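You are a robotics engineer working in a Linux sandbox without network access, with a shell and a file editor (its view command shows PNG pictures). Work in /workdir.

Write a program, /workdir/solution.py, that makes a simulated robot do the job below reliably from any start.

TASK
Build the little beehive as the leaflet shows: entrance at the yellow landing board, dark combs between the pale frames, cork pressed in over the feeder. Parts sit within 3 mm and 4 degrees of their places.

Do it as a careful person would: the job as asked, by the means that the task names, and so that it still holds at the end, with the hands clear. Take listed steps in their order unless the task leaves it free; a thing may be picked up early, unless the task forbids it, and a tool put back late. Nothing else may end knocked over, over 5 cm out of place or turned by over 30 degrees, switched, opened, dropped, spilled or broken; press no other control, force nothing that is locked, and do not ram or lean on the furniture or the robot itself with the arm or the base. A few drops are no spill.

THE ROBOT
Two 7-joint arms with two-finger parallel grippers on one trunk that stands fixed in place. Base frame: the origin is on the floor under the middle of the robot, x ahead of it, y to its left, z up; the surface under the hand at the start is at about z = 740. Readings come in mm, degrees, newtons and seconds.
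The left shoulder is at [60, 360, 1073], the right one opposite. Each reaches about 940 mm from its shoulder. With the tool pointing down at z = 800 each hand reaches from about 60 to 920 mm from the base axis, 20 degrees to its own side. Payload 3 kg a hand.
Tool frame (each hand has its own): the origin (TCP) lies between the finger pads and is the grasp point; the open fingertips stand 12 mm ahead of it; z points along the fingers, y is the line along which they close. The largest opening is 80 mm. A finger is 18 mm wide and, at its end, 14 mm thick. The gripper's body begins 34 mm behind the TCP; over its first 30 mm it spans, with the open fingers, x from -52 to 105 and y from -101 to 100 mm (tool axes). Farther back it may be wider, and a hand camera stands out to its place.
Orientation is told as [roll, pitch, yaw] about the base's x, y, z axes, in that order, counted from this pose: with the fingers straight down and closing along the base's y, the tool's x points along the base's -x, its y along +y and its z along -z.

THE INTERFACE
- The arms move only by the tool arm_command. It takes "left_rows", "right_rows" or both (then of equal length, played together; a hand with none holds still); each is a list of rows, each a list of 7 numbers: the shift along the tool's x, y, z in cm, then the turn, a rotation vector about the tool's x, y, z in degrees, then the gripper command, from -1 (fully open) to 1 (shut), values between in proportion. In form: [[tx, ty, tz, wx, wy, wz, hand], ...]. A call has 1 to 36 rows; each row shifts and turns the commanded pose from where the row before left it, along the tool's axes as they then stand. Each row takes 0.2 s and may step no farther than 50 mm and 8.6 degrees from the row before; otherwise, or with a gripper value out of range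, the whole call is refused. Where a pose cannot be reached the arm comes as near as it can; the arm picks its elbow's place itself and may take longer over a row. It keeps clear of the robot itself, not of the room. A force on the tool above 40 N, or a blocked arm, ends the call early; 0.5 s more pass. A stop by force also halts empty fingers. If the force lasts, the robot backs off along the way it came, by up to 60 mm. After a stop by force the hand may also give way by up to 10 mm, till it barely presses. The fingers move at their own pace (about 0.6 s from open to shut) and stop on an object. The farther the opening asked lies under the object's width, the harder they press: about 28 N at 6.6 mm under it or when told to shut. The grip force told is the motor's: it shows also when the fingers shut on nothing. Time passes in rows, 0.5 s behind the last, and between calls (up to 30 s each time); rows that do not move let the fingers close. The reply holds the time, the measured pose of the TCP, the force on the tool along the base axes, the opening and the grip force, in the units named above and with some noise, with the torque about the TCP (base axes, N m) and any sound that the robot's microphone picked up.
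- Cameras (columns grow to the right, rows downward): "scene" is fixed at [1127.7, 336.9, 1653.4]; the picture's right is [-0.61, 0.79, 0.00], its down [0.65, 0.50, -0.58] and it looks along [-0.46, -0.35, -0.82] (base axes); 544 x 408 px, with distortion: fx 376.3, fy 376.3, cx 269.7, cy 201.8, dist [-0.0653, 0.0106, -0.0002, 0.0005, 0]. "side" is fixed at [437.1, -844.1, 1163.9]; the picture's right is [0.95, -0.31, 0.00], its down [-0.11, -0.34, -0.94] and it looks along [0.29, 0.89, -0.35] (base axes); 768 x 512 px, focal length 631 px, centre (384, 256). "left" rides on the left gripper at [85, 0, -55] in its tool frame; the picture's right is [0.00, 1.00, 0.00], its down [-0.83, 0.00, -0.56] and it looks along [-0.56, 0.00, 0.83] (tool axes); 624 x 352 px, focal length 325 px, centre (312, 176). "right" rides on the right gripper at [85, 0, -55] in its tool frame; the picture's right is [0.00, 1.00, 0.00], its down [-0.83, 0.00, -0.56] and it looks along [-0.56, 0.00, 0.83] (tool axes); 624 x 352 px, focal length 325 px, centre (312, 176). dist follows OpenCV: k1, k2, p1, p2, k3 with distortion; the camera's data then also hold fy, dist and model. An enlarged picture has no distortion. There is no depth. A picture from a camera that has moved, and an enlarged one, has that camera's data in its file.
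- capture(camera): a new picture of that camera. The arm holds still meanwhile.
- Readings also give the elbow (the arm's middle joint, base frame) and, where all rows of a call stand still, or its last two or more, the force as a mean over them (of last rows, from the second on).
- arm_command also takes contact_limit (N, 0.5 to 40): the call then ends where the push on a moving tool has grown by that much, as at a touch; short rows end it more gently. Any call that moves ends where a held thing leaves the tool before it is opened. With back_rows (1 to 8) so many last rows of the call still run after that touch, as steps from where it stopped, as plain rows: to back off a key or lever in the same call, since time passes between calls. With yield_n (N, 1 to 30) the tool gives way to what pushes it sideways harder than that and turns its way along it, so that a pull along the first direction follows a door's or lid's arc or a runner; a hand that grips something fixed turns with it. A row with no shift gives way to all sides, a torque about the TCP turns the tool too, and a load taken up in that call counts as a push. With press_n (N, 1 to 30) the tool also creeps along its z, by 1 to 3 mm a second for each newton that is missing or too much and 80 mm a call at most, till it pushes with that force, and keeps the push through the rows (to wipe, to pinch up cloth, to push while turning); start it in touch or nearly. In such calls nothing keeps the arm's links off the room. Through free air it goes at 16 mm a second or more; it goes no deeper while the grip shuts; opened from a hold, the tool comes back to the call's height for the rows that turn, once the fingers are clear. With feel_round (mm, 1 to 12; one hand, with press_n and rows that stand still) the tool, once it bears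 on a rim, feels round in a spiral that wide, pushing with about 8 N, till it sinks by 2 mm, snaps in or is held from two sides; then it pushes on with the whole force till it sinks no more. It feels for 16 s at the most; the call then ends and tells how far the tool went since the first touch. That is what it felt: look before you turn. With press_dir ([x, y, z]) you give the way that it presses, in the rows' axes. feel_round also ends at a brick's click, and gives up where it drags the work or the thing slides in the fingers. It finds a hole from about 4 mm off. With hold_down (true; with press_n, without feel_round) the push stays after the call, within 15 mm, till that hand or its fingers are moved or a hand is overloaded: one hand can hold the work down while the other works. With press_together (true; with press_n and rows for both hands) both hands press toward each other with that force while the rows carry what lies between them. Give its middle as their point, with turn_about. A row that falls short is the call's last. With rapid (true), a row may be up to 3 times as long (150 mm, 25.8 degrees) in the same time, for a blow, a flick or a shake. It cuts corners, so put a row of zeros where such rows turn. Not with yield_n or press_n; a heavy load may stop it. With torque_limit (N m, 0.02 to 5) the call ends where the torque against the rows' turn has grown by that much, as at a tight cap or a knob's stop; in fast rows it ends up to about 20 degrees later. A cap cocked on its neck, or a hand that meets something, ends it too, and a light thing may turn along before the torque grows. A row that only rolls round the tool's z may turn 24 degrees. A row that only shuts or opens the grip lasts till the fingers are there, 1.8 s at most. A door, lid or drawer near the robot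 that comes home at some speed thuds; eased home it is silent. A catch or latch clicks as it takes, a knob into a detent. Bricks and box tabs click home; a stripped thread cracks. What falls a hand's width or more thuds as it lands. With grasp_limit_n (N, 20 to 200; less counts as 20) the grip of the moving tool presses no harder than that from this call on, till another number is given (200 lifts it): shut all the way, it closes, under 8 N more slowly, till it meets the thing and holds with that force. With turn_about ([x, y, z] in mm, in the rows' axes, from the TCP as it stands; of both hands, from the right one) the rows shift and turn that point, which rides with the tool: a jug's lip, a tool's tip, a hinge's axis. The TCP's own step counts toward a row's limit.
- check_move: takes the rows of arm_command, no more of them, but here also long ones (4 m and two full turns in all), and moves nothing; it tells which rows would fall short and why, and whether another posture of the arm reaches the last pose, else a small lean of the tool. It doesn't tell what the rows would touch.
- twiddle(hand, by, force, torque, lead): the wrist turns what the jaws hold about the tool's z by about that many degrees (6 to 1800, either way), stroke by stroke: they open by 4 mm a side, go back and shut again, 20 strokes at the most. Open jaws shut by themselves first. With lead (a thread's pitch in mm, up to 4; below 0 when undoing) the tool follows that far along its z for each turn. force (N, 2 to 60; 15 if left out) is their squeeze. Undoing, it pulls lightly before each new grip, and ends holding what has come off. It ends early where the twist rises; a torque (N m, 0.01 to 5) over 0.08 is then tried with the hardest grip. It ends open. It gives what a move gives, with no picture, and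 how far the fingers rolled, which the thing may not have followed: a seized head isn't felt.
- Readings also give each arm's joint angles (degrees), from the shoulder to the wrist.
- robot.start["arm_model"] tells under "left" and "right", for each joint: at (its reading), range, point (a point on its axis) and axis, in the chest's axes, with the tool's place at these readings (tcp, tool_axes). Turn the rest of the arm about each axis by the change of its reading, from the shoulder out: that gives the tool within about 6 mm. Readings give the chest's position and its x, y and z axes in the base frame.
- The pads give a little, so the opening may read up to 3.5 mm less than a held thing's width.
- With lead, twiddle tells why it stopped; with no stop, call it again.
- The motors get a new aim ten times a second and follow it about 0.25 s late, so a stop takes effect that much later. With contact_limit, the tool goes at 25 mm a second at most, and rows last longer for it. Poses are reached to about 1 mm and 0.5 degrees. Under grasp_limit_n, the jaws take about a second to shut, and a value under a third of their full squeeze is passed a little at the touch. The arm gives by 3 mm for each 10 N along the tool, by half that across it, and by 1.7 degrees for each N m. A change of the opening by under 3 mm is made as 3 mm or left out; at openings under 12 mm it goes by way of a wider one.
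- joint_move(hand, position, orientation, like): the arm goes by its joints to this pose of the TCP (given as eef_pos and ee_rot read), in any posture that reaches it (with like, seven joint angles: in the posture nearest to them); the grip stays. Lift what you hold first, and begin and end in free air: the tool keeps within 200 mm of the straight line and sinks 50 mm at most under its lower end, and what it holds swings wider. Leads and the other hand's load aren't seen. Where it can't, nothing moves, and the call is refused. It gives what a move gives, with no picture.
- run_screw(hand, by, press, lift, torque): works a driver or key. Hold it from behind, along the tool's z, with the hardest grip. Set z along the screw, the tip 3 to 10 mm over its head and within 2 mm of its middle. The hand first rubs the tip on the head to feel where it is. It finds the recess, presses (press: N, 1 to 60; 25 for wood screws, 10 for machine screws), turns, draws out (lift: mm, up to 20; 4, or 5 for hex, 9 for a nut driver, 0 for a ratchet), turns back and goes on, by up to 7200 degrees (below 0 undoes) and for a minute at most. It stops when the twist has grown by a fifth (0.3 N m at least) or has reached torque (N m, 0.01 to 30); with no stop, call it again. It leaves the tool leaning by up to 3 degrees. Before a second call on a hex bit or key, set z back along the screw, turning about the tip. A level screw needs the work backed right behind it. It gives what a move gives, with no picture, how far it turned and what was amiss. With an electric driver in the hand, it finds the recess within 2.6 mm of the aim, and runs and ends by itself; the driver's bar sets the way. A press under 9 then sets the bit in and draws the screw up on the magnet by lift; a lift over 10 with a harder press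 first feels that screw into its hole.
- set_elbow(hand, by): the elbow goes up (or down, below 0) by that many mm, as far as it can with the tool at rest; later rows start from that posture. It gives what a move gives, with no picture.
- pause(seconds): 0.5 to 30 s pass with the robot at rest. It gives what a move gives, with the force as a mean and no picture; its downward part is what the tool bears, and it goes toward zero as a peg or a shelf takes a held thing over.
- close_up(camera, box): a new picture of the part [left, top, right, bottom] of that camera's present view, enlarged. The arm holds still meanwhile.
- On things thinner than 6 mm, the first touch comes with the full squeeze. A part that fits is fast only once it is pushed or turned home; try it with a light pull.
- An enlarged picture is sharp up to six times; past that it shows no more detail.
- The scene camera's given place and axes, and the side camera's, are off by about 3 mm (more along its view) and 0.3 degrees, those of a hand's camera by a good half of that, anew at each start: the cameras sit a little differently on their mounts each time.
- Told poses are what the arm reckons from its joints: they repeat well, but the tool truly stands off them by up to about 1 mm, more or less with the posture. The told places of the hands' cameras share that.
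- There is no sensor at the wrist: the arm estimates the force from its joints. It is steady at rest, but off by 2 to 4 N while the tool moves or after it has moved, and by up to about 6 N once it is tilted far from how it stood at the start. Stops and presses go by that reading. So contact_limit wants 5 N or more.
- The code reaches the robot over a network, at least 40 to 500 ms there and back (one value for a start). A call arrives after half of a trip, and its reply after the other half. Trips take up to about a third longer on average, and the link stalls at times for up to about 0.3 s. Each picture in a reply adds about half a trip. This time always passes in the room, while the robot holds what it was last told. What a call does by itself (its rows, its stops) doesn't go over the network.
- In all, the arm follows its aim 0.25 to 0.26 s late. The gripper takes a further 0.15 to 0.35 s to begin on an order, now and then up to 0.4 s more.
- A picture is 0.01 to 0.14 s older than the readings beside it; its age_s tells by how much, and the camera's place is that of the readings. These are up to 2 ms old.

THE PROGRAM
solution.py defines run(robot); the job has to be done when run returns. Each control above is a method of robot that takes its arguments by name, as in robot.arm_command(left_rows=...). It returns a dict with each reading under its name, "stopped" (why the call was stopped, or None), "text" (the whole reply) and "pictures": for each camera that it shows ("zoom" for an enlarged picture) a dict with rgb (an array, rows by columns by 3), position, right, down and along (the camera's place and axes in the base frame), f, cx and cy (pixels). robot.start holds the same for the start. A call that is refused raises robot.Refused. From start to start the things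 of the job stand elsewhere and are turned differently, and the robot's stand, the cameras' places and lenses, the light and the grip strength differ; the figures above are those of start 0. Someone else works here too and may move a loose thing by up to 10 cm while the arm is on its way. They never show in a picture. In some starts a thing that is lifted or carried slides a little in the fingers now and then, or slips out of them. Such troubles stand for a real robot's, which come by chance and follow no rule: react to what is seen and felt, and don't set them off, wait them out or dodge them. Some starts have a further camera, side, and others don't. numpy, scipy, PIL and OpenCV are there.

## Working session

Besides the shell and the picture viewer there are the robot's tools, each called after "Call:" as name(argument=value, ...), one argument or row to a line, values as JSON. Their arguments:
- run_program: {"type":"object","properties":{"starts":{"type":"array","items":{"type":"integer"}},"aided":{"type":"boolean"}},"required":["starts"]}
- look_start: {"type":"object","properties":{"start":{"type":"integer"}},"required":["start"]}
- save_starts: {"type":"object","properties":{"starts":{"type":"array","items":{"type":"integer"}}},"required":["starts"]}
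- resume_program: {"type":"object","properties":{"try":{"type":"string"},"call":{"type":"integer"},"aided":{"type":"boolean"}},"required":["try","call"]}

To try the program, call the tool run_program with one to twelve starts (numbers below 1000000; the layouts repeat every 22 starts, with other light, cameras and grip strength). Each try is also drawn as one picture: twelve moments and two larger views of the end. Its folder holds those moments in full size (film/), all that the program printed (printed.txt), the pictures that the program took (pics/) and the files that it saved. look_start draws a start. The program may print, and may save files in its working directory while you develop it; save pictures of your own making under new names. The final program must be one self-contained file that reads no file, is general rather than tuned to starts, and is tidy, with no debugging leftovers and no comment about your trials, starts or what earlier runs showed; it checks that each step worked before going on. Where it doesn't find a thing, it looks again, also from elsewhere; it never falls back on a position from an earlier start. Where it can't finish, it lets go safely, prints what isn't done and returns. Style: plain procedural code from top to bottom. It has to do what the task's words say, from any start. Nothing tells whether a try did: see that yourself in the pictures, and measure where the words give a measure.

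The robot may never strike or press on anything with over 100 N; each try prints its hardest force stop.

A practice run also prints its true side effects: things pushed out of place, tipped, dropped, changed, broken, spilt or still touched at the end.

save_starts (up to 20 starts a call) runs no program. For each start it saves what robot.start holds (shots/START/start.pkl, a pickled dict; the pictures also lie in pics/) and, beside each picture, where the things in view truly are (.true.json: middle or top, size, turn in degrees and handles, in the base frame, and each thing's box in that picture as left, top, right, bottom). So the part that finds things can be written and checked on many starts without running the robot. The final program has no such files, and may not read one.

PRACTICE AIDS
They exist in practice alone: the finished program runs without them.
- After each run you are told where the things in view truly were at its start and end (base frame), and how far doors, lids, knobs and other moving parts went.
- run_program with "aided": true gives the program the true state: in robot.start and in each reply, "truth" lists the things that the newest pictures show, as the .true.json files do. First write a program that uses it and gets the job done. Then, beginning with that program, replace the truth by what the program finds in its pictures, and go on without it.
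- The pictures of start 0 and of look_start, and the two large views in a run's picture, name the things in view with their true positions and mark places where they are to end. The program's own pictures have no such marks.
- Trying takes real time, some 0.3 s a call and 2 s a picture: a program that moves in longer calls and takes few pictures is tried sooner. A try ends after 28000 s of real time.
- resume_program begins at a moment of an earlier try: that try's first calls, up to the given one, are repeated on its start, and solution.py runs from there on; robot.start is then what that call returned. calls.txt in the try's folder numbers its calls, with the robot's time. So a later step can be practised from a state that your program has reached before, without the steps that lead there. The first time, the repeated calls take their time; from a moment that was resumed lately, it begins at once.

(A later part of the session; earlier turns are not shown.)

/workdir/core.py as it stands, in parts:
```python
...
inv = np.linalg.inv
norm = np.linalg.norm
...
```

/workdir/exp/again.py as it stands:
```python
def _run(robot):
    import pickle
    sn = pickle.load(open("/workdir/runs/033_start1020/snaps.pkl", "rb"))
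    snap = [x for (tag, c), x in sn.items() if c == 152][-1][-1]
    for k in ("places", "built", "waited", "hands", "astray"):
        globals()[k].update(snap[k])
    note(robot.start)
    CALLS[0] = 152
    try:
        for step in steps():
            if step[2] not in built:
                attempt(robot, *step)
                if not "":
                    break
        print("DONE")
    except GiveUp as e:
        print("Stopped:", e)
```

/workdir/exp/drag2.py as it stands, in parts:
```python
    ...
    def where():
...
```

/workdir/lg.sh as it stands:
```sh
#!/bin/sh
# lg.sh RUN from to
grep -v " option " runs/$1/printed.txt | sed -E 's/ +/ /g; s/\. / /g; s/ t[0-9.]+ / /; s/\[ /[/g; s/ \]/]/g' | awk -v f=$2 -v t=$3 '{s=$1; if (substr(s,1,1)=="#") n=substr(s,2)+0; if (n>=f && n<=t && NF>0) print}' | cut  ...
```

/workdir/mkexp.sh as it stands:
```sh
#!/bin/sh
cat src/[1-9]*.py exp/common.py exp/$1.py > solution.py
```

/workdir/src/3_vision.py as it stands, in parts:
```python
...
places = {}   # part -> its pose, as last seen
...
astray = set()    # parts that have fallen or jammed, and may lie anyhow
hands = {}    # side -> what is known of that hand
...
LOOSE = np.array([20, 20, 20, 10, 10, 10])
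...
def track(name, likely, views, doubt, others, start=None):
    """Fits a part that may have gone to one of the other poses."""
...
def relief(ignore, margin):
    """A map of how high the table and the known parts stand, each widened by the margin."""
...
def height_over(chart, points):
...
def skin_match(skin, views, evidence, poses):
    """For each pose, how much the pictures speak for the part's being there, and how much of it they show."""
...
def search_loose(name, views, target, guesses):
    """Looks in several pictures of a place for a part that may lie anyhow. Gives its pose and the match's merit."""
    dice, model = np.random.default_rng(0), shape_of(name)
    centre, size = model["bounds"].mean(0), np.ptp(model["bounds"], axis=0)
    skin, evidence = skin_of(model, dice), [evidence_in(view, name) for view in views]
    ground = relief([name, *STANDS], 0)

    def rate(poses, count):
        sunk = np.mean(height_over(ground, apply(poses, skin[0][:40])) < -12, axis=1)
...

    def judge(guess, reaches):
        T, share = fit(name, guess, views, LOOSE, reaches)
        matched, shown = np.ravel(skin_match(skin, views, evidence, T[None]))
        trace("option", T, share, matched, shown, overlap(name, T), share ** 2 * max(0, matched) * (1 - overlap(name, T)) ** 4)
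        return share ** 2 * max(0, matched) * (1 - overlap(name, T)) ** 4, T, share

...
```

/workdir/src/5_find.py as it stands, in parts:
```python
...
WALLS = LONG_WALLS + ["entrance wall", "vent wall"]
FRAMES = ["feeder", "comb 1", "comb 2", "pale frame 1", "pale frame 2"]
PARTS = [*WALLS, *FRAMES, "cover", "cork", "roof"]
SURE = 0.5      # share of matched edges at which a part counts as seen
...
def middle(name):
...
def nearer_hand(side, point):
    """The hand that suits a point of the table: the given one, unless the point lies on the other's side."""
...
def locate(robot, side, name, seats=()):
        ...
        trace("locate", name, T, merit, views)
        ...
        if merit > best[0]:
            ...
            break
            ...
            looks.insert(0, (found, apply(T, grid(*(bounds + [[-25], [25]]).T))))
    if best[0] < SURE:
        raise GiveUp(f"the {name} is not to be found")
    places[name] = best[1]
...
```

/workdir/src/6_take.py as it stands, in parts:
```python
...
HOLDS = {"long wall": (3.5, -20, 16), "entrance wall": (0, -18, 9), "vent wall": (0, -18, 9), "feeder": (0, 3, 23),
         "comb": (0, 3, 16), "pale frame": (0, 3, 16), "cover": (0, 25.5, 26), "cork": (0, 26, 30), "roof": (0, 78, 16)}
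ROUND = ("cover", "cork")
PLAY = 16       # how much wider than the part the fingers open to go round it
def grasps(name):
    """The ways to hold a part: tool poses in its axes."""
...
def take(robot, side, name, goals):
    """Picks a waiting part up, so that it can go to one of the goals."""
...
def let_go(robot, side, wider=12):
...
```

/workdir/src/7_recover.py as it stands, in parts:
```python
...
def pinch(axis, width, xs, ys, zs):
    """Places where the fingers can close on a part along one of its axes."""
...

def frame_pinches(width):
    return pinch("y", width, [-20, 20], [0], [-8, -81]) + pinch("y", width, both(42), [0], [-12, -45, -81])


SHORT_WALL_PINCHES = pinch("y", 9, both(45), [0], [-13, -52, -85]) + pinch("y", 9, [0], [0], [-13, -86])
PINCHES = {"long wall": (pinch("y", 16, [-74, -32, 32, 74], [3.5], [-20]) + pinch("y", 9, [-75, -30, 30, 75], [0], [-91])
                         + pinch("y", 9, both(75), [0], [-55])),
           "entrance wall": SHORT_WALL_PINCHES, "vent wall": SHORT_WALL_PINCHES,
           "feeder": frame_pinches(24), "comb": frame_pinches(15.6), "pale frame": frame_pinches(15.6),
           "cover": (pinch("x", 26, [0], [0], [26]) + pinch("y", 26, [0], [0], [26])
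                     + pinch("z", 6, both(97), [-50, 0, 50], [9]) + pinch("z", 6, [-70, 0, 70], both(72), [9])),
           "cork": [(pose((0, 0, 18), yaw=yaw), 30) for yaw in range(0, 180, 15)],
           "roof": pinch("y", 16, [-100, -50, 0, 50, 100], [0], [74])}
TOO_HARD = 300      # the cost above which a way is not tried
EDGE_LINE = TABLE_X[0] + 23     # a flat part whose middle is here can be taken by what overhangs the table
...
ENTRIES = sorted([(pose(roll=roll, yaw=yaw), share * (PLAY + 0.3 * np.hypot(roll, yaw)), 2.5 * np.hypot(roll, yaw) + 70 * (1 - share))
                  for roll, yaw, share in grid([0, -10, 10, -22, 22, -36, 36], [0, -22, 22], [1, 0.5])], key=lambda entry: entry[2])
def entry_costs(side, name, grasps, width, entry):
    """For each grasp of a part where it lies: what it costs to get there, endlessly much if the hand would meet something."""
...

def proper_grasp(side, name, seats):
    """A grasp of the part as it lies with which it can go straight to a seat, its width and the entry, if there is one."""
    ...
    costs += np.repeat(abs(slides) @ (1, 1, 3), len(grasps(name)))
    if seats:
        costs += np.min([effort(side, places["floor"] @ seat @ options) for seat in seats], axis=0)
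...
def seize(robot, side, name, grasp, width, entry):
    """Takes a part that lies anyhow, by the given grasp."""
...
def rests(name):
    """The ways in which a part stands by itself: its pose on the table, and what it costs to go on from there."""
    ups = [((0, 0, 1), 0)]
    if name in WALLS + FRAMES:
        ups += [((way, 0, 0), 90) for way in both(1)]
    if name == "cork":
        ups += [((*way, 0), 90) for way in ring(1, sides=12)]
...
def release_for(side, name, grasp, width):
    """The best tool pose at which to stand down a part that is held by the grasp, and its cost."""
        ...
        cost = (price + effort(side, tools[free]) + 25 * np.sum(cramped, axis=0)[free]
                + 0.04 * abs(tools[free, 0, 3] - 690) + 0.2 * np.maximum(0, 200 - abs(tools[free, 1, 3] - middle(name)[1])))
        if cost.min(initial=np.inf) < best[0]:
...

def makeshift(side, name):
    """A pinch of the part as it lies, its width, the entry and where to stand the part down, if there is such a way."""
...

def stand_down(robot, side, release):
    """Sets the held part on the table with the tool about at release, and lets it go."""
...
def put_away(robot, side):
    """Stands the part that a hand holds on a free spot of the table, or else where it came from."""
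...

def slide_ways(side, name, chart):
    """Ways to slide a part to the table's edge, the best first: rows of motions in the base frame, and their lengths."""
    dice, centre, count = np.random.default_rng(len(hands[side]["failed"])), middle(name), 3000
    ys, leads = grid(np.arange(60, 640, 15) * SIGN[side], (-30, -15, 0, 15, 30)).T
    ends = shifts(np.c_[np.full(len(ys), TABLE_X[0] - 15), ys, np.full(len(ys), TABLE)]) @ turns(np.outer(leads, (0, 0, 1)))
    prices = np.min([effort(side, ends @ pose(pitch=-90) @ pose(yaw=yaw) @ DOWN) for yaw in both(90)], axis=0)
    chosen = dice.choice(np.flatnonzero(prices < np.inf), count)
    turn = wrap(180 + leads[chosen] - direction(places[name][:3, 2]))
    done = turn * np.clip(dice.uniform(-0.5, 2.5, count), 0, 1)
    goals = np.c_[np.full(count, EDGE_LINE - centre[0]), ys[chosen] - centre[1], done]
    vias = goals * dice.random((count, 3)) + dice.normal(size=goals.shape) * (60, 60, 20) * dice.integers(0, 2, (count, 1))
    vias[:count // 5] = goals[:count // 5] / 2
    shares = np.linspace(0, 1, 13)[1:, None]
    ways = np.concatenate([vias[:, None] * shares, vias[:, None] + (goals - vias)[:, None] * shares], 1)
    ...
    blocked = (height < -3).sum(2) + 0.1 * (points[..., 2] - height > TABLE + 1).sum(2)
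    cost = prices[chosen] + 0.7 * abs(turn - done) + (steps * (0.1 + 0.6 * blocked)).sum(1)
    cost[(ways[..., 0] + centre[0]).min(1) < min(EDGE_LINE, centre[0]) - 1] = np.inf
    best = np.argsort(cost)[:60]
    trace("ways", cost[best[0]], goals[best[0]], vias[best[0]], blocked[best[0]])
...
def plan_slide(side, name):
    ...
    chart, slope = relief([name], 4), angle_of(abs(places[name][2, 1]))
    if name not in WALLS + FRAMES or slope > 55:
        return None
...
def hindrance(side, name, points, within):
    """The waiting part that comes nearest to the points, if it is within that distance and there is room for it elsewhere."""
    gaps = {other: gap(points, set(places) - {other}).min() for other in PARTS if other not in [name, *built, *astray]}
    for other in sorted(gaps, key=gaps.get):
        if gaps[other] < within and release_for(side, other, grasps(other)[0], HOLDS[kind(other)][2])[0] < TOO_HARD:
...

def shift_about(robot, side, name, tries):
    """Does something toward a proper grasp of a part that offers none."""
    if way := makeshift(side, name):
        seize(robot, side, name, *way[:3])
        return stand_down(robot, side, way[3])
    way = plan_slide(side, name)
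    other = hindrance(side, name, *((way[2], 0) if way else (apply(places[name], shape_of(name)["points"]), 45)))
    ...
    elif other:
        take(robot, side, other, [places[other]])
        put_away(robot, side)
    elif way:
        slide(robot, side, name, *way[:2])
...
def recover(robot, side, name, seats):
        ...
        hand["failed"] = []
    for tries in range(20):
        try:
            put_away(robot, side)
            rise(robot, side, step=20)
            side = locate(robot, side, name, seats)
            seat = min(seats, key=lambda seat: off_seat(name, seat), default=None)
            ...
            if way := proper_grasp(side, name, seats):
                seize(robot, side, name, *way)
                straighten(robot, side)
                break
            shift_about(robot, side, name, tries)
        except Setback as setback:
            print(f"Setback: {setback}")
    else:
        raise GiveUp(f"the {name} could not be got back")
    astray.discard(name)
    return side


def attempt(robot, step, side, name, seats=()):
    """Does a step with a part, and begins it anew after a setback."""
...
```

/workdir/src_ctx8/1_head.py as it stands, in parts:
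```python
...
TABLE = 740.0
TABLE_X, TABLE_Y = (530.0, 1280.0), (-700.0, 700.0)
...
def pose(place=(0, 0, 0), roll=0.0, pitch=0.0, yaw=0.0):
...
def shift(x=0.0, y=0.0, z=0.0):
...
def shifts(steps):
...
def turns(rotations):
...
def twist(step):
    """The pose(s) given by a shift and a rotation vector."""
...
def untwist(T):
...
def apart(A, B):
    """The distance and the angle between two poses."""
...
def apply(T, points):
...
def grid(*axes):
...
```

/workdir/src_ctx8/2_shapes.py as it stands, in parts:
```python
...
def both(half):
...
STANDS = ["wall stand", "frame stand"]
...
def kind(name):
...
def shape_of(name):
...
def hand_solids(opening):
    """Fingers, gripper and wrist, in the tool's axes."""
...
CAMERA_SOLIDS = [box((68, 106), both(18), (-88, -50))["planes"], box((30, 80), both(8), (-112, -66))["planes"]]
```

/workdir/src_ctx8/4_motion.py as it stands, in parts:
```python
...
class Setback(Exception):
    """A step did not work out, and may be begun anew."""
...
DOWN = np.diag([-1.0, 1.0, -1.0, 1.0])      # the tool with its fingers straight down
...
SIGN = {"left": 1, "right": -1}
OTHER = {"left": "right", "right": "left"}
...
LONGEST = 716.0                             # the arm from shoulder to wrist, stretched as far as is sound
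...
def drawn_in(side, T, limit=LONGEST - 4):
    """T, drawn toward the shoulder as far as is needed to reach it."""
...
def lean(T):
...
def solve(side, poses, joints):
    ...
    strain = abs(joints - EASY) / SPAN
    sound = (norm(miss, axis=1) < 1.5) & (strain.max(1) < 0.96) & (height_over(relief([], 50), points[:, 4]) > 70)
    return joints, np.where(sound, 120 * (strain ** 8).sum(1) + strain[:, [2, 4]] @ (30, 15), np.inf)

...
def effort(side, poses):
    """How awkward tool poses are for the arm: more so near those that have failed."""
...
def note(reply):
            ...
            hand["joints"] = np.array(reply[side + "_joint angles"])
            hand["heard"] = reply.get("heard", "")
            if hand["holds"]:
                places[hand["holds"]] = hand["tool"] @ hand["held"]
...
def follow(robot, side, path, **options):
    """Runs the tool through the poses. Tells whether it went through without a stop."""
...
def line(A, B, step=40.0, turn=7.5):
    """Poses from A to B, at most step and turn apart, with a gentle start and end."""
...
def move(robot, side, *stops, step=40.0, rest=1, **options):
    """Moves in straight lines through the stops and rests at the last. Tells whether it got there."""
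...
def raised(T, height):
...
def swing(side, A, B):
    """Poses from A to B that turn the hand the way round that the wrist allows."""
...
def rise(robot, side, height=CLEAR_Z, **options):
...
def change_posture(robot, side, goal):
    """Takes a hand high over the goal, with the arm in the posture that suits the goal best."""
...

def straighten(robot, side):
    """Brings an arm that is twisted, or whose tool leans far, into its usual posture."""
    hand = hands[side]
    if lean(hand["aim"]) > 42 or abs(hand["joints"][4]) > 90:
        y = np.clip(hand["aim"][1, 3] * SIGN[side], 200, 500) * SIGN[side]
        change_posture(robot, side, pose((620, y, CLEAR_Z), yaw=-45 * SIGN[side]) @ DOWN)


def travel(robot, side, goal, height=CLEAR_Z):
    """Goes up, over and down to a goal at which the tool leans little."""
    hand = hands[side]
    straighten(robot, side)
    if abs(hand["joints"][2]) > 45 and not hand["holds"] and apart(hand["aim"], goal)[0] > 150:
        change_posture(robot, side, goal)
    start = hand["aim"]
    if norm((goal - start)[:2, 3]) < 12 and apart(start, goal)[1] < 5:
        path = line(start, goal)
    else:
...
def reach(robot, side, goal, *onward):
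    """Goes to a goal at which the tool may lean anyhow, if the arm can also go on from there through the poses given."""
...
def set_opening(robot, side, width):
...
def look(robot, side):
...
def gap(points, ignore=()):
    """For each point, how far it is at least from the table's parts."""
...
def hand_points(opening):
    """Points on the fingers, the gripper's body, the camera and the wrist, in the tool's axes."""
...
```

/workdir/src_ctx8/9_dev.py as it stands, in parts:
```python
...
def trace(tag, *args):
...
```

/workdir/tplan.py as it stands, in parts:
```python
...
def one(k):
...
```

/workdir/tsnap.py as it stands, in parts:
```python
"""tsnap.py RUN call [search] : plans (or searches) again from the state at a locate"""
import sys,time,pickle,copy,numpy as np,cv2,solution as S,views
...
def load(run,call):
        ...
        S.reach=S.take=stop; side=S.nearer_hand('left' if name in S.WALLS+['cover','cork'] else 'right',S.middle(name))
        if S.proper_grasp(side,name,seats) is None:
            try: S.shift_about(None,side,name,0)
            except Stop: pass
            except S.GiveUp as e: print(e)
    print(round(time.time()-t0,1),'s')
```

```bash
cd /workdir && cp -r src src_ctx9 && python3 - <<'E'
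import re
def sub(path,a,b):
    s=open(path).read(); assert s.count(a)==1,(path,a,s.count(a)); open(path,'w').write(s.replace(a,b))
sub('src/4_motion.py','''    straighten(robot, side)
    if abs(hand["joints"][2]) > 45 and not hand["holds"] and apart(hand["aim"], goal)[0] > 150:
        change_posture(robot, side, goal)
    start = hand["aim"]
    if norm((goal - start)[:2, 3]) < 12 and apart(start, goal)[1] < 5:
        path = line(start, goal)
    else:
        up, over = drawn_in(side, raised(start, height), LONGEST), drawn_in(side, raised(goal, height), LONGEST)
        path = line(start, up) + swing(side, up, over) + line(over, goal)
    if not follow(robot, side, path + [goal]):
        raise Setback(f"the {side} arm did not get where it was sent")
''','''    straighten(robot, side)
    drifted = abs(hand["joints"][2]) > (45 if hand["joints"][1] > -20 else 30)
    for anew in (drifted and not hand["holds"] and apart(hand["aim"], goal)[0] > 150, True):
        if anew:
            change_posture(robot, side, goal)
        start = hand["aim"]
        if norm((goal - start)[:2, 3]) < 12 and apart(start, goal)[1] < 5:
            path = line(start, goal)
        else:
            up, over = drawn_in(side, raised(start, height), LONGEST), drawn_in(side, raised(goal, height), LONGEST)
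            path = line(start, up) + swing(side, up, over) + line(over, goal)
        there = follow(robot, side, path + [goal])
        if hand["stopped"] or (there and abs(hand["joints"][[0, 2]]).max() < 110):
            break
    if not there:
        raise Setback(f"the {side} arm did not get where it was sent")
''')
sub('src/4_motion.py','''            hand["heard"] = reply.get("heard", "")
''','''            hand["heard"], hand["stopped"] = reply.get("heard", ""), reply.get("stopped")
''')
sub('src/3_vision.py','''    ground = relief([name, *STANDS], 0)

''','''    ground, supports = relief([name, *STANDS], 0), relief([name], 10)

''')
sub('src/3_vision.py','''        matched, shown = np.ravel(skin_match(skin, views, evidence, T[None]))
''','''        matched, shown = np.ravel(skin_match(skin, views, evidence, T[None]))
        share *= matched > 0.005 and height_over(supports, apply(T, skin[0])).min() < 15
''')
sub('src/5_find.py','''    if best[0] < SURE:
''','''    if best[0] < (0.72 if name == "cork" else 0.58):
''')
E
grep -n "check_move" -A3 runs/036_start1023/calls.txt | head -8 | cut -c1-200; python3 - <<'E'
import pickle,glob,collections
c=collections.Counter()
for f in glob.glob('runs/03[3-6]*/replies.pkl'):
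    s,log=pickle.load(open(f,'rb'))
    for n,r in log:
        if n=='check_move': c[r['text'][:260]]+=1
        if 'refused' in r: c['REF '+r['refused'][:200]]+=1
for k,v in c.most_common(8): print(v,k)
E
```

```text
88:88 275.5 s check_move
89-89 278.1 s arm_command
90-90 281.3 s arm_command
91-91 283.5 s arm_command
--
122:122 382.5 s check_move
123-123 384.3 s arm_command
124-124 387.5 s arm_command
127 every row is in reach
3 REF it found no way there; nothing moved
1 left hand would fall short: row 2 (row 2: the arm is stretched; short by 70.0 mm and 0.0 degrees; another posture of the arm reaches the last pose)
1 right hand would fall short: row 2, 3 (row 2: joint 5, 7 at its end (1 is at the shoulder); short by 18.0 mm and 0.0 degrees; another posture of the arm reaches the last pose)
```

```bash
cd /workdir && python3 - <<'E'
def sub(path,a,b):
    s=open(path).read(); assert s.count(a)==1,(path,a,s.count(a)); open(path,'w').write(s.replace(a,b))
def between(path,a,b,new):
    s=open(path).read(); i=s.index(a); j=s.index(b,i); open(path,'w').write(s[:i]+new+s[j:])
R='src/7_recover.py'
sub('src/4_motion.py','''    sound = (norm(miss, axis=1) < 1.5) & (strain.max(1) < 0.96) & (height_over(relief([], 50), points[:, 4]) > 70)
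''','''    ground = relief([hand["holds"] for hand in hands.values()], 50)
    sound = (norm(miss, axis=1) < 1.5) & (strain.max(1) < 0.96) & (height_over(ground, points[:, 4]) > 70)
''')
between(R,'def frame_pinches','           "feeder":','''def frame_pinches(width):
    """By its faces, or by a lug of its top bar."""
    return (pinch("y", width, [-20, 20], [0], [-8, -81]) + pinch("y", width, both(42), [0], [-12, -45, -81])
            + pinch("z", 10, both(61), [0], [-5]))


SHORT_WALL_PINCHES = pinch("y", 9, both(45), [0], [-13, -52, -85]) + pinch("y", 9, [0], [0], [-13, -86])
PINCHES = {"long wall": (pinch("y", 16, [-74, -32, 32, 74], [3.5], [-20]) + pinch("y", 9, [-75, -30, 30, 75], [0], [-91])
                         + pinch("y", 9, both(75), [0], [-55]) + pinch("z", 22, [-48, -16, 16, 48], [9], [-20])),
           "entrance wall": SHORT_WALL_PINCHES + pinch("x", 36.5, both(40.25), [0], [-106.3]), "vent wall": SHORT_WALL_PINCHES,
''')
between(R,'def proper_grasp(','    if seats:','''def proper_grasps(name):
    """The grasps with which a part can go to its seat, and a price for each."""
    slides = np.zeros((1, 3)) if name in ROUND else grid([0, -15, 15, -30, 30], [0], [0, 6 if name in WALLS else 4])
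    return (shifts(slides)[:, None] @ grasps(name)).reshape(-1, 4, 4), np.repeat(abs(slides) @ (1, 1, 3), len(grasps(name)))


def proper_grasp(side, name, seats):
    """A grasp of the part as it lies with which it can go straight to a seat, its width and the entry, if there is one."""
    (options, prices), width = proper_grasps(name), HOLDS[kind(name)][2]
    costs = prices + [entry_costs(side, name, options, width, entry) for entry in ENTRIES]
''')
sub(R,'''    if name in WALLS + FRAMES:
        ups += [((way, 0, 0), 90) for way in both(1)]
''','')
sub(R,'''    """The ways in which a part stands by itself: its pose''','''    """The ways in which a part stands firmly by itself: its pose''')
sub(R,'''                + 0.04 * abs(tools[free, 0, 3] - 690) + 0.2''','''                + 0.4 * np.maximum(0, 650 - points[free, :, 0].min(1)) + 0.2''')
between(R,'def makeshift(','def stand_down','''def second_grasps(name, grasp, width):
    """The proper grasps, priced by the room that they leave to a hand which has the part by the given grasp."""
    options, prices = proper_grasps(name)
    points = hand_points(HOLDS[kind(name)][2] + PLAY)
    points = apply(inv(grasp) @ options, np.r_[points, points - (0, 0, 30)])
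    room = np.min([(points @ planes[:, :3].T - planes[:, 3]).max(2).min(1)
                   for planes in hand_solids(width + PLAY) + CAMERA_SOLIDS], axis=0)
    return options, np.where(room > 15, prices + 2 * np.maximum(0, 45 - room), np.inf)


def makeshift(side, name):
    """A pinch of the part as it lies, its width and the entry, if there is one from which the part can be got upright.

    Also gives where to stand the part down, unless it is better passed to the other hand.
    """
    ways = np.array([pose(pitch=pitch) @ pose(yaw=yaw) @ shift(z=-back)
                     for pitch, yaw, back in grid(np.arange(0, 360, 7.5), (0, 180), (0, 3, 6, 9))])
    passing = 50 if name not in ("cork", "roof") and hands[OTHER[side]]["calibrated"] else np.inf
    standing, best = rests(name), (TOO_HARD, None)
    for entry in ENTRIES:
        options = []
        for place, width in PINCHES[kind(name)]:
            prices = entry_costs(side, name, place @ ways, width, entry) + 4 * norm(ways[:, :3, 3], axis=1) + 0.1 * norm(place[:2, 3])
            for price, grasp in zip(prices[prices < best[0]], place @ ways[prices < best[0]]):
                passed = price + passing + second_grasps(name, grasp, width)[1].min()
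                best = min(best, (passed, (grasp, width, entry, None)), key=lambda way: way[0])
                options += [(price + more + 0.8 * lean(rest @ grasp), price, grasp, width)
                            for rest, more in standing if lean(rest @ grasp) < 95]
        for least, price, grasp, width in sorted(options, key=lambda option: option[0])[:10]:
            if least < best[0]:
                cost, release = release_for(side, name, grasp, width)
                best = min(best, (price + cost, (grasp, width, entry, release)), key=lambda way: way[0])
        if best[0] < 130 + entry[2]:
            break
    trace("makeshift", best[0], *((best[1][0], *best[1][2], best[1][3]) if best[1] else ()))
    return best[1]


def meeting(side):
    """Where a hand is to hold out its part, and the grasp by which the other hand is to take it."""
    hand, count = hands[side], 20000
    name, dice = hand["holds"], np.random.default_rng(len(hand["failed"]))
    options, prices = second_grasps(name, inv(hand["held"]), hand["opening"])
    chosen, centres = dice.integers(len(options), size=count), dice.uniform((600, -60, 1040), (720, 60, 1100), (count, 3))
    parts = (shifts(centres) @ turns(Rotation.random(count, dice).as_rotvec(degrees=True))
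             @ shift(*-shape_of(name)["bounds"].mean(0)))
    tools = {side: parts @ inv(hand["held"]), OTHER[side]: parts @ options[chosen]}
    leverage = abs(np.cross(centres - tools[side][:, :3, 3], tools[side][:, :3, 1])[:, 2])
    prices = prices[chosen] + 0.3 * leverage
    for each, T in tools.items():
        prices += 60 * T[:, 1, 2] * SIGN[each] + 40 * np.maximum(0, -T[:, 0, 2]) + 2 * np.maximum(0, lean(T) - 85)
    best = np.argsort(prices)[:250]
    prices = prices[best] + sum(effort(each, T[best]) for each, T in tools.items())
    if prices.min() > TOO_HARD:
        raise Setback(f"the hands cannot meet at the {name}")
    trace("meeting", prices.min(), *(T[best[prices.argmin()]] @ DOWN for T in tools.values()), options[chosen[best[prices.argmin()]]])
    return tools[side][best[prices.argmin()]], options[chosen[best[prices.argmin()]]]


def hand_over(robot, side):
    """Passes the held part to the other hand, which takes it by a proper grasp."""
    giver, other, taker = hands[side], OTHER[side], hands[OTHER[side]]
    name = giver["holds"]
    width = HOLDS[kind(name)][2]
    swings = twist(grid(np.arange(-6, 7, 2), [0], np.arange(-6, 7, 2), [0], np.arange(-50, 51, 1.5), [0]))
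    for _ in range(4):
        T, grasp = meeting(side)
        before = T @ giver["held"] @ grasp @ shift(z=-80)
        giver["failed"].append(T)
        taker["grip"] = 1 - (width + PLAY) / 40
        reach(robot, other, shift(y=-130 * SIGN[side]) @ before)
        reach(robot, side, shift(y=130 * SIGN[side]) @ T)
        if move(robot, side, T, step=25) and move(robot, other, before, step=25):
            was = places[name]
            seen, share = track(name, was, [look(robot, other)], LOOSE / 2, giver["tool"] @ swings @ giver["held"])
            trace("offered", untwist(inv(was) @ seen), share)
            if share > SURE:
                giver["held"], goal = inv(giver["tool"]) @ seen, seen @ grasp
            if (share > SURE and apart(was, seen)[1] < 10 and move(robot, other, goal @ shift(z=-32), step=10, rest=2)
                    and move(robot, other, goal, step=4, contact_limit=7)):
                set_opening(robot, other, 0)
                if abs(taker["opening"] - width) < 4:
                    break
                set_opening(robot, other, width + PLAY)
        move(robot, other, before, shift(y=-130 * SIGN[side]) @ before, step=20)
        move(robot, side, shift(y=130 * SIGN[side]) @ T, step=20)
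    else:
        raise Setback(f"the {name} did not pass to the other hand")
    taker.update({"holds": name, "held": inv(grasp), "taken": inv(grasp), "taken at": giver["taken at"] @ giver["held"] @ grasp})
    let_go(robot, side, PLAY)
    move(robot, side, shift(y=130 * SIGN[side]) @ T @ shift(z=-50), step=20)
    move(robot, other, shift(y=-130 * SIGN[side]) @ goal, step=20)
    straighten(robot, side)


''')
between(R,'def slide_ways','    vias = goals','''def slide_ways(side, name, chart):
    """Ways to slide a part till it overhangs the table's edge, the best first: rows of motions in the base frame, and their lengths."""
    dice, centre, count = np.random.default_rng(len(hands[side]["failed"])), middle(name), 3000
    ys, leads, rolls = grid(np.arange(60, 640, 15) * SIGN[side], (-30, -15, 0, 15, 30), both(90)).T
    ends = (shifts(np.c_[np.full(len(ys), TABLE_X[0] - 15), ys, np.full(len(ys), TABLE)]) @ turns(np.outer(leads, (0, 0, 1)))
            @ pose(pitch=-90) @ turns(np.outer(rolls, (0, 0, 1))) @ DOWN)
    prices = effort(side, ends) + 0.5 * abs(leads)
    chosen, turn = dice.choice(np.flatnonzero(prices < np.inf), count), dice.normal(0, 30, count) * dice.integers(0, 3, count)
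    corners = apply(turns(np.outer(turn, (0, 0, 1))), apply(places[name], grid(*shape_of(name)["bounds"].T)) - centre)
    foremost = corners[np.arange(count), corners[..., 0].argmin(1)]
    goals = np.c_[np.maximum(EDGE_LINE, TABLE_X[0] - 45 - foremost[:, 0]) - centre[0],
                  ys[chosen] - 0.7 * foremost[:, 1] - centre[1], turn]
''')
sub(R,'''    cost = prices[chosen] + 0.7 * abs(turn - done) + (steps * (0.1 + 0.6 * blocked)).sum(1)
    cost[(ways[..., 0] + centre[0]).min(1) < min(EDGE_LINE, centre[0]) - 1] = np.inf
''','''    cost = prices[chosen] + 0.2 * abs(turn) + (steps * (0.1 + 0.6 * blocked)).sum(1)
    cost[((ways[..., 0] + centre[0]).min(1) < min(EDGE_LINE, centre[0]) - 1) | (norm(goals, axis=1) < 20)] = np.inf
''')
sub(R,'''    if name not in WALLS + FRAMES or slope > 55:''','''    if name not in WALLS + FRAMES or slope > 55 or middle(name)[2] > TABLE + 70:''')
sub(R,'''    """Does something toward a proper grasp of a part that offers none."""
    if way := makeshift(side, name):
        seize(robot, side, name, *way[:3])
        return stand_down(robot, side, way[3])
''','''    """Does something toward a grasp of a part that offers none."""
''')
sub(R,'''    for tries in range(20):
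        try:
            put_away(robot, side)
            rise(robot, side, step=20)
''','''    for tries in range(25):
        try:
            for each in SIGN:
                put_away(robot, each)
            rise(robot, side, step=20)
''')
sub(R,'''                seize(robot, side, name, *way)
                straighten(robot, side)
                break
            shift_about(robot, side, name, tries)
''','''                seize(robot, side, name, *way)
                break
            if way := makeshift(side, name):
                seize(robot, side, name, *way[:3])
                if way[3] is None:
                    hand_over(robot, side)
                    side = OTHER[side]
                    break
                stand_down(robot, side, way[3])
            else:
                shift_about(robot, side, name, tries)
''')
sub(R,'''    astray.discard(name)
    return side
''','''    astray.discard(name)
    straighten(robot, side)
    return side
''')
sub('tplan.py','''    if S.proper_grasp(side,name,seats) is None:
        try''','''    if S.proper_grasp(side,name,seats) is None:
      if way:=S.makeshift(side,name):
        if way[3] is None:
            S.hands[side].update(holds=name,held=S.inv(way[0]),opening=way[1])
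            try: S.meeting(side)
            except S.Setback as e: print(e)
      else:
        try''')
sub('tsnap.py','''        if S.proper_grasp(side,name,seats) is None:
            try''','''        if S.proper_grasp(side,name,seats) is None:
          if way:=S.makeshift(side,name):
            if way[3] is None:
                S.hands[side].update(holds=name,held=S.inv(way[0]),opening=way[1]); S.meeting(side)
          else:
            try''')
E
sh build.sh; export OMP_NUM_THREADS=1 OPENBLAS_NUM_THREADS=1
for c in "036_start1026 348" "036_start1026 380" "036_start1028 131" "036_start1028 189" "036_start1023 208" "036_start1023 342" "033_start1019 301" "033_start1019 478"; do echo "== $c"; python3 tsnap.py $c 2>&1 | grep -v "proper inf" | tr -s ' ' | cut -c1-230; done
```

```text
== 036_start1026 348
#0 proper 126.99 [ 15. 0. 3. 180. 0. 180.] [ 0. 0. 0. 36. 0. 0.] 26.80 90.00
0.7 s
== 036_start1026 380
#0 makeshift 300
#0 hindrance None
#0 nudges 120.26
#0 nudge [ 579.7 -85.1 879.3 -179.3 6.5 -103.8] [0.7 0.71 0. ]
5.5 s
== 036_start1028 131
#0 makeshift 300
#0 ways 122.41 [-103.04 38.26 0. ] [-51.52 19.13 0. ] [0.7 0.7 1.9 1.8 1.7 1.7 1.7 1.7 1.7 1.7 0.4 0.3 0.3 0.3 0.3 0. 0. 0. 0. 0. 0. 0. 0. 0. ]
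#0 hindrance cork
4.5 s
== 036_start1028 189
#0 makeshift 68.36 [ 40.2 0. -106.3 -0. 75. -90. ] [0. 0. 0. 0. 0. 0.] 16.00 0.00 None
#0 meeting -21.69 [ 718.1 76.3 1043.9 39.9 -65.2 -133.8] [ 654.4 33.3 1103.2 34.5 -15.6 -6.6] [ 0. 0. -18. 180. 0. 180.]
0.9 s
== 036_start1023 208
#0 makeshift 154.21 [-75. 0. -91. 0. 67.5 0. ] [0. 0. 0. 0. 0. 0.] 8.00 35.00 None
#0 meeting -12.18 [ 632.8 85.8 1111.7 28.8 -39.9 -115. ] [ 643.2 -9. 1071.7 -47.8 -60.1 128.1] [ 0. 3.5 -20. 180. 0. -0. ]
1.4 s
== 036_start1023 342
#0 makeshift 186.96 [-77.8 0. -92.1 0. 67.5 0. ] [ 0. 0. 0. -22. 0. -22.] 25.33 77.78 None
#0 meeting -11.64 [ 632.2 87.9 1113.7 28.8 -39.9 -115. ] [ 643.2 -9. 1071.7 -47.8 -60.1 128.1] [ 0. 3.5 -20. 180. 0. -0. ]
3.5 s
== 033_start1019 301
#0 makeshift 173.80 [ 66.5 -7.1 -5. 90. -0. -142.5] [0. 0. 0. 0. 0. 0.] 16.00 0.00 [ 540.6 -674. 824. 90. 0. 97.5]
7.6 s
== 033_start1019 478
#0 makeshift 158.87 [ 61. 0. -5. 90. 0. -165.] [0. 0. 0. 0. 0. 0.] 16.00 0.00 None
#0 meeting 65.08 [ 671.8 16. 1142.7 50. -28.4 -16. ] [ 608. 58.5 1092.9 -32.1 -37.3 -30.5] [-30. 0. 3. 180. 0. 180.]
6.8 s
```

```bash
cd /workdir && python3 - <<'E'
def sub(path,a,b):
    s=open(path).read(); assert s.count(a)==1,(path,a,s.count(a)); open(path,'w').write(s.replace(a,b))
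R='src/7_recover.py'
sub(R,'0.4 * np.maximum(0, 650 - points','0.7 * np.maximum(0, 650 - points')
sub(R,'''"pale frame": frame_pinches(15.6),
''','''
           "pale frame": frame_pinches(15.6) + pinch("z", 10, [-25, 0, 25], both(6.2), [-5]),
''')
sub(R,'frame_pinches(15.6), \n','frame_pinches(15.6),\n')
E
sh again.sh 036_start1028 189
```

```text
(no output)
```

Call:
resume_program(
  try="036_start1028",
  call=189,
  aided=true,
)

```text
start 1028: the program ran to its end; ended at 679 s after 59 calls; force stops 0; side effects: none; picture: runs/037_start1028/film.png
truly, at the start (base frame, mm): hive floor middle [859.0, -12.0, 802.0], turned -80.0 degrees; long wall middle [773.0, 308.0, 802.0], turned 94.0 degrees; long wall middle [825.0, 311.0, 802.0], turned 94.0 degrees; entrance wall middle [673.0, 301.0, 802.0], turned -86.0 degrees; vent wall middle [725.0, 305.0, 802.0], turned -86.0 degrees; foundation frame middle [630.0, -403.0, 794.0], turned -5.0 degrees; comb frame middle [643.0, -254.0, 794.0], turned -5.0 degrees; comb frame middle [648.0, -204.0, 794.0], turned -5.0 degrees; foundation frame middle [634.0, -354.0, 794.0], turned -5.0 degrees; frame feeder middle [639.0, -304.0, 794.0], turned -5.0 degrees; inner cover middle [652.0, -11.0, 757.0], turned -87.0 degrees; hive roof middle [820.0, -290.0, 780.0], turned -90.0 degrees; cork middle [575.0, 202.0, 752.0], turned -68.0 degrees; slotted stand middle [751.0, 306.0, 754.0], turned -86.0 degrees; slotted stand middle [639.0, -304.0, 754.0], turned -5.0 degrees
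truly, at the end (base frame, mm): hive floor middle [667.0, 28.0, 802.0], turned -100.0 degrees; long wall middle [601.0, 20.0, 812.0], turned -100.0 degrees; long wall middle [725.0, -2.0, 812.0], turned 80.0 degrees; entrance wall middle [680.0, 104.0, 812.0], turned 170.0 degrees; vent wall middle [604.0, 620.0, 792.0], turned -90.0 degrees; foundation frame middle [630.0, -403.0, 794.0], turned -5.0 degrees; comb frame middle [643.0, -254.0, 794.0], turned -5.0 degrees; comb frame middle [648.0, -204.0, 794.0], turned -5.0 degrees; foundation frame middle [634.0, -354.0, 794.0], turned -5.0 degrees; frame feeder middle [639.0, -304.0, 794.0], turned -5.0 degrees; inner cover middle [760.0, 561.0, 757.0], turned -90.0 degrees; hive roof middle [820.0, -290.0, 780.0], turned -90.0 degrees; cork middle [538.0, 208.0, 753.0], turned -121.0 degrees; slotted stand middle [750.0, 306.0, 754.0], turned -86.0 degrees
each [0.98 0.82 0.85 0.93] [662.7   9.  739.9  -0.    0.  -99.6]
#248 seat entrance wall 0.22
DONE
```

```bash
cd /workdir && sh lg.sh 037_start1028 196 250 165 | grep -v -E "reach every|joints|hive |measure"
```

```text
#196 locate entrance wall [596.4 137.2 756.4 89.9 -12.1 -17.2] 0.78 
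#196 proper inf [0 0 -18 180 0 180.] [0 0 0 0 0 0.] 16.00 0.00
#196 makeshift 67.86 [40.2 0 -106.3 -0 75 -90] [0 0 0 0 0 0.] 16.00 0.00 None
 #197 l n1 [497 106.7 1090.3 0.2 -10.9 34.8] err [0.2 0 -0.3 -0.1 0.1 0.1] F [2 -0.3 0.4] w 52.9 
 #198 l n0 [658.7 245.7 1089.6 12.4 -14.8 -110.6] err [0.3 -0.1 0.3 0.1 -0.1 0.1] F [0.8 -0.4 1.2] w 52.9 
 #200 l n5 [658.7 245.4 1010.3 12.4 -14.8 -110.6] err [-0.2 0.2 -0.2 0.1 -0.1 0.1] F [1.6 -0.5 0.6] w 52.9 
 #201 l n14 [659 246.1 821.1 12.4 -14.8 -110.6] err [0.7 0.1 0.1 0.1 -0.1 0.1] F [0.9 -2.7 0.8] w 52.9 
 #202 l n8 [661.8 237.2 794.6 12.4 -14.8 -110.6] err [0.3 -0.2 0.2 0.1 -0.1 0.1] F [1.3 -0.5 0] w 52.9 
 #203 l n12 [665.9 227.4 764 12.4 -14.8 -110.6] err [0.8 -0.1 0.7 0.1 -0.1 0.1] F [1.2 -0.8 1.2] w 52.9 
 #204 l n1 [665.9 227.5 764.1 12.5 -14.8 -110.6] err [0.9 -0.1 0.5 0 -0.1 0.1] F [1 -0.8 1.3] w 35.6 
 #205 l n4 [660.4 228.9 791.3 12.4 -14.7 -110.6] err [0.5 0 0.2 0.1 0 0.1] F [1.9 -2.3 0.7] w 35.6 
 #206 l n14 [659.5 228.8 1020.2 12.5 -14.7 -110.6] err [-0 -0.7 -0.4 0 0 0.1] F [2.4 -1.7 -0.8] w 35.6 
#206 meeting -22.64 [651.8 85.1 1061.6 -9 -53.4 -83.3] [616.3 16.5 1120.3 51.3 5.4 -0.5] [0 0 -18 180 0 180.]
 #207 r n1 [470.4 -520.1 1130 0 -0.1 0.1] err [-0.4 -0.2 -0.1 -0 -0.1 -0.1] F [-0.2 0.4 -1] w 25.5 
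 #208 r n0 [620.4 -175.6 1170.1 51.3 5.1 -0.4] err [-0 0.2 0.3 -0 -0.1 -0.3] F [2.9 2.1 -3] w 25.5 
 #210 r n1 [619.9 -176.5 1170.2 51.3 5.1 -0.5] err [0.5 -0.3 -0.4 -0 -0.1 -0.2] F [3.3 2.1 -2.9] w 25.5 
 #211 r n2 [619.9 -176.5 1170.2 51.3 5.1 -0.5] err [0.5 -0.3 -0.4 -0 -0.1 -0.2] F [3.1 2.3 -2.9] w 25.5 
 #212 l n5 [659.5 229.2 1089.4 12.4 -14.7 -110.6] err [0.6 -0.9 0.3 0.1 0 0.1] F [0.1 -2.3 1.2] w 35.6 
 #213 l n0 [652 214.7 1090.4 -9.3 -53.4 -82.9] err [-0.5 0.1 0 -0 -0.1 -0.2] F [1.2 -2.1 0.8] w 35.6 
 #215 l n1 [652 215.2 1062.2 -9.2 -53.3 -83] err [-0.4 0.1 -0.5 -0 0 -0.2] F [2.2 -0.1 0.7] w 35.6 
 #216 l n2 [652 215.1 1062 -9.2 -53.3 -82.9] err [-0.3 0.1 -0.3 -0.1 0 -0.2] F [2.2 -0.6 0] w 35.6 
 #217 l n10 [652.1 85.1 1061.7 -9.2 -53.3 -82.9] err [-0.1 0.3 -0.1 -0.1 0 -0.2] F [1.6 -0.5 0.3] w 35.6 
 #218 r n10 [620.3 -45.7 1170.2 51.3 5.1 -0.5] err [0.1 0.2 0.2 -0 -0.1 -0.2] F [2.6 1.6 -3.4] w 25.5 
#219 offered [-0.01 -0.33 0.04 0.34 0.08 -0.12] 1.00
 #220 r n7 [618.1 -8.5 1139.9 51.6 5.8 -0.4] err [0.5 0.1 0.4 0.1 0 0.2] F [2.5 1.4 -4.3] w 25.5 
 #221 r n9 [616.7 16.4 1119.7 51.6 5.8 -0.4] err [0 -0.4 0.5 0.1 0 0.2] F [2.6 2 -2.1] w 25.5 
 #222 r n1 [616.7 16.4 1120 51.6 5.7 -0.3] err [0.1 -0.2 0.3 0.1 0.1 0.1] F [2.7 1.7 -1.5] w 9.0 
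 #223 l n1 [652.1 85.1 1061.6 -9.3 -53.3 -82.9] err [-0 0.3 -0.1 -0 0 -0.2] F [1.3 -1.7 0.6] w 51.8 
 #224 l n3 [653.6 109.2 1079.2 -9.3 -53.3 -82.8] err [0 -0.1 0.1 -0.1 0 -0.3] F [2 -1.1 1.2] w 51.8 
 #225 l n12 [655.6 255.8 1090.8 -9.4 -53.3 -82.9] err [0.4 0.7 -0.3 0.1 0 -0.2] F [-0.6 -1.5 1.2] w 51.8 
 #226 r n11 [616.3 -113.9 1119.9 51.5 5.8 -0.4] err [0.5 -0.5 0.2 0.2 0 0.2] F [3.1 2.1 -2.2] w 9.0 
 #227 l n1 [655.6 255.6 1090.8 -9.4 -53.3 -82.9] err [0.3 0.7 -0.1 0.1 0 -0.2] F [-0.2 -1.2 1.6] w 51.8 
 #228 l n0 [620.3 255.1 1089.9 -0 0.1 -44.9] err [-0.4 0.1 0.1 0 0.1 -0.1] F [2 -0.5 0.5] w 51.8 
 #229 r n1 [616.4 -113.6 1120 51.5 5.8 -0.4] err [0.4 -0.2 0.3 0.2 0 0.2] F [2.8 1.5 -2.8] w 9.0 
 #230 r n0 [619.4 -200.1 1089.9 -0.1 -0.1 45] err [0.5 0.4 0.1 0.1 -0.1 0] F [-0.1 2.4 -0.6] w 9.0 
 #231 l n13 [498.6 296.5 1145.8 0.2 -34.9 -60.3] err [-0.3 0.3 0.2 -0 0.1 0.2] F [1.6 -1.2 1.4] w 79.8 
 #232 r n22 [680.9 103.7 991.9 -0.1 0.2 170.2] err [0.6 0.1 -0 0.1 0.2 -0] F [-0.9 0.3 -0.8] w 9.0 
 #235 r n2 [679.9 104.5 967 0.2 -0.2 170.2] err [-0.2 0.2 0.2 -0.2 -0.1 0.2] F [0.9 0 0.4] w 9.0 
 #238 r n6 [671.9 70.3 952.4 -25.2 3 170.5] err [-0.2 0.2 0.2 0.2 0 -0.1] F [1.2 1.3 -2] w 9.0 
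 #239 r n36 [679.8 103.7 941.3 -0.3 -0.2 170.2] err [0.1 0.5 0.1 0.3 -0.1 0.2] F [-0.5 0.7 -0.3] w 9.0 
 #240 r n4 [679.6 104.2 938 -0.3 -0.2 170.2] err [-0.3 0.2 -0 0.3 -0.1 0.2] F [-0.2 0.3 -0.3] w 9.0 
#242 entered [0.08 -0.09 91.34 -0.27 0.04 -0.26]
 #243 r n20 [679.3 104.6 847.4 -0.3 -0.2 170.2] err [-0.7 -0.1 -0.8 0.3 -0.1 0.2] F [-0.7 0 0.5] w 9.0 
#243 down [0.41 -0.45 0.74 -0.27 0.04 -0.26]
 #244 r n1 [679.3 104.7 847.3 0.1 0.1 170.2] err [-0.7 -0.2 -0.7 -0.1 0.2 0.2] F [-1 -0.3 0.1] w 20.9 
 #245 r n3 [679.9 104.1 876.7 0.1 0.1 170.2] err [-0 0.3 -0.1 -0.1 0.2 0.2] F [-0.9 0.2 -1.3] w 20.9 
 #246 r n8 [679.7 104.7 1010.5 0.1 0.1 170.2] err [-0.3 -0.3 -0.5 -0.1 0.2 0.2] F [0.1 1.6 -0.1] w 20.9 
#248 seat entrance wall 0.22
DONE
```

View /workdir/runs/037_start1028/film.png

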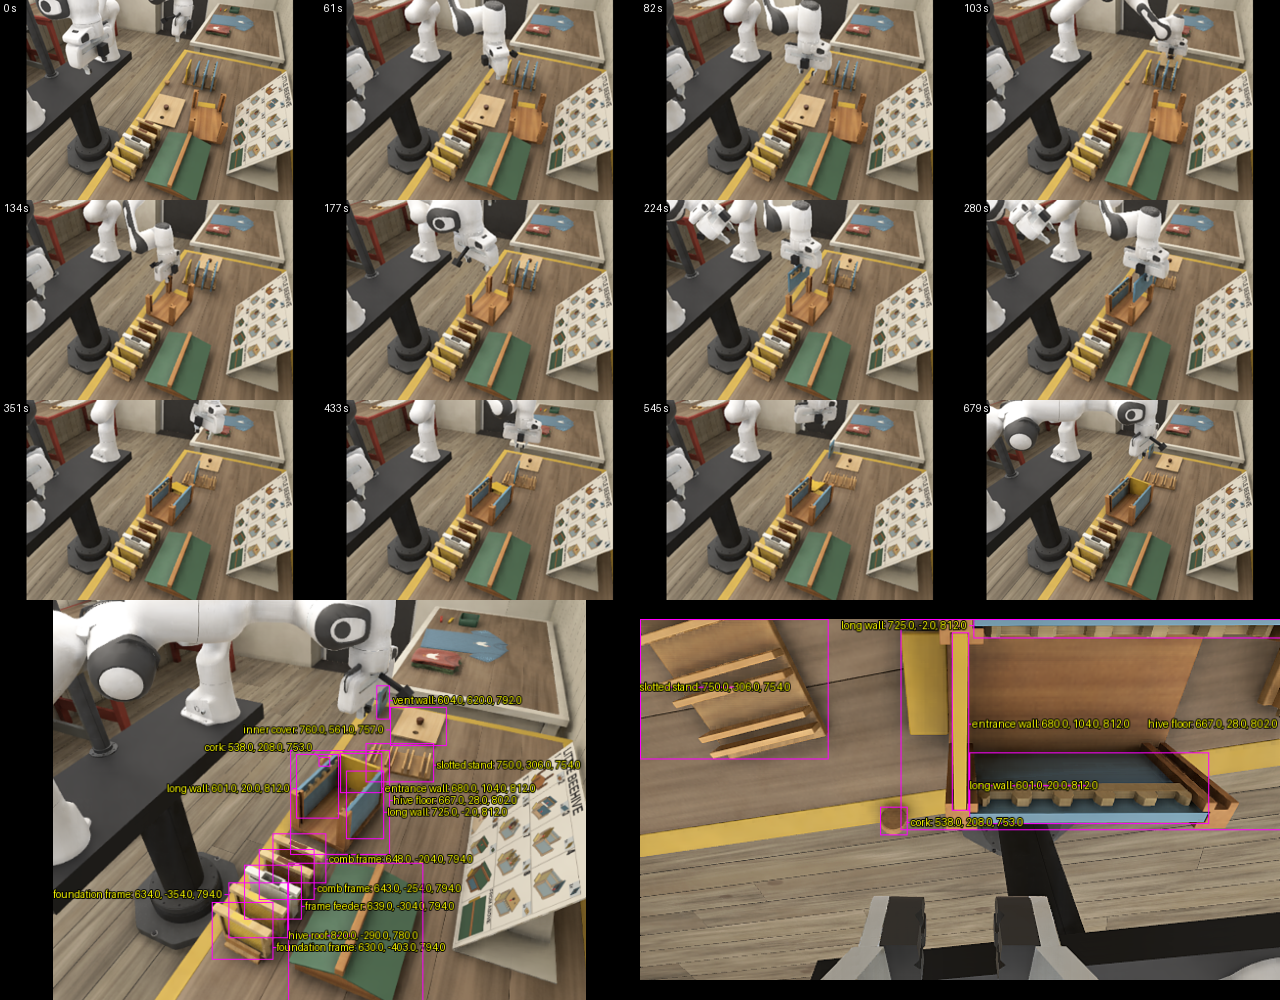

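```bash
cd /workdir && python3 - <<'E'
def sub(path,a,b):
    s=open(path).read(); assert s.count(a)==1,(path,a,s.count(a)); open(path,'w').write(s.replace(a,b))
R='src/7_recover.py'
sub(R,'''    """The waiting part that comes nearest to the points, if it is within that distance and there is room for it elsewhere."""
    gaps = {other: gap(points, set(places) - {other}).min() for other in PARTS if other not in [name, *built, *astray]}
''','''    """The loose part that comes nearest to the points, if it is within that distance and there is room for it elsewhere."""
    gaps = {other: gap(points, set(places) - {other}).min() for other in PARTS if other not in [name, *built, *sought]}
''')
sub(R,'''def shift_about(''','''def clear_away(robot, side, name, seats=()):
    if not hands[side]["holds"]:
        take(robot, side, name, [places[name]])
    put_away(robot, side)


def shift_about(''')
sub(R,'''        take(robot, side, other, [places[other]])
        put_away(robot, side)
    elif way''','''        sought.append(name)
        attempt(robot, clear_away, nearer_hand(side, middle(other)), other)
        sought.pop()
    elif way''')
sub(R,'''TOO_HARD = 300 ''','''sought = []         # parts whose recovery waits till another is out of the way
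TOO_HARD = 300 ''')
E
sh again.sh 036_start1023 208
```

```text
(no output)
```

Call:
resume_program(
  try="036_start1023",
  call=208,
  aided=true,
)

```text
start 1023: the program ran to its end; ended at 787 s after 60 calls; force stops 0; side effects: none; picture: runs/038_start1023/film.png
truly, at the start (base frame, mm): hive floor middle [876.0, -15.0, 802.0], turned -84.0 degrees; long wall middle [794.0, 270.0, 802.0], turned 78.0 degrees; long wall middle [845.0, 259.0, 802.0], turned 78.0 degrees; entrance wall middle [695.0, 290.0, 802.0], turned -102.0 degrees; vent wall middle [746.0, 280.0, 802.0], turned -102.0 degrees; foundation frame middle [620.0, -439.0, 794.0], turned -7.0 degrees; comb frame middle [639.0, -291.0, 794.0], turned -7.0 degrees; comb frame middle [645.0, -241.0, 794.0], turned -7.0 degrees; foundation frame middle [626.0, -390.0, 794.0], turned -7.0 degrees; frame feeder middle [632.0, -340.0, 794.0], turned -7.0 degrees; inner cover middle [644.0, 9.0, 757.0], turned -93.0 degrees; hive roof middle [838.0, -332.0, 780.0], turned -90.0 degrees; cork middle [628.0, 254.0, 752.0], turned -81.0 degrees; slotted stand middle [772.0, 275.0, 754.0], turned -102.0 degrees; slotted stand middle [632.0, -340.0, 754.0], turned -7.0 degrees
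truly, at the end (base frame, mm): hive floor middle [671.0, 27.0, 802.0], turned -100.0 degrees; long wall middle [606.0, 20.0, 812.0], turned -100.0 degrees; long wall middle [870.0, 275.0, 802.0], turned 77.0 degrees; entrance wall middle [580.0, 380.0, 793.0], turned -60.0 degrees; vent wall middle [605.0, 530.0, 792.0], turned -90.0 degrees; foundation frame middle [620.0, -439.0, 794.0], turned -7.0 degrees; comb frame middle [639.0, -291.0, 794.0], turned -7.0 degrees; comb frame middle [645.0, -241.0, 794.0], turned -7.0 degrees; foundation frame middle [626.0, -390.0, 794.0], turned -7.0 degrees; frame feeder middle [632.0, -340.0, 794.0], turned -7.0 degrees; inner cover middle [761.0, 540.0, 757.0], turned -90.0 degrees; hive roof middle [838.0, -332.0, 780.0], turned -90.0 degrees; cork middle [580.0, 650.0, 752.0], turned -122.0 degrees; slotted stand middle [793.0, 271.0, 754.0], turned -102.0 degrees; slotted stand middle [632.0, -340.0, 754.0], turned -7.0 degrees
 [0.91 1.   0.81 0.9 ] [ 666.6    8.3  739.8   -0.     0.  -100.1]
#268 seat long wall 2 0.42
DONE
```

```bash
cd /workdir && grep -E "offered|meeting|Setback" runs/038_start1023/printed.txt | cut -c1-200; sh again.sh 033_start1019 301
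```

```text
#225 meeting -12.18 [ 632.8   85.8 1111.7   28.8  -39.9 -115. ] [ 643.2   -9.  1071.7  -47.8  -60.1  128.1] [  0.    3.5 -20.  180.    0.   -0. ]
#238 offered [ 1.23 -0.73  1.16 -1.13  0.37  0.03] 0.86
```

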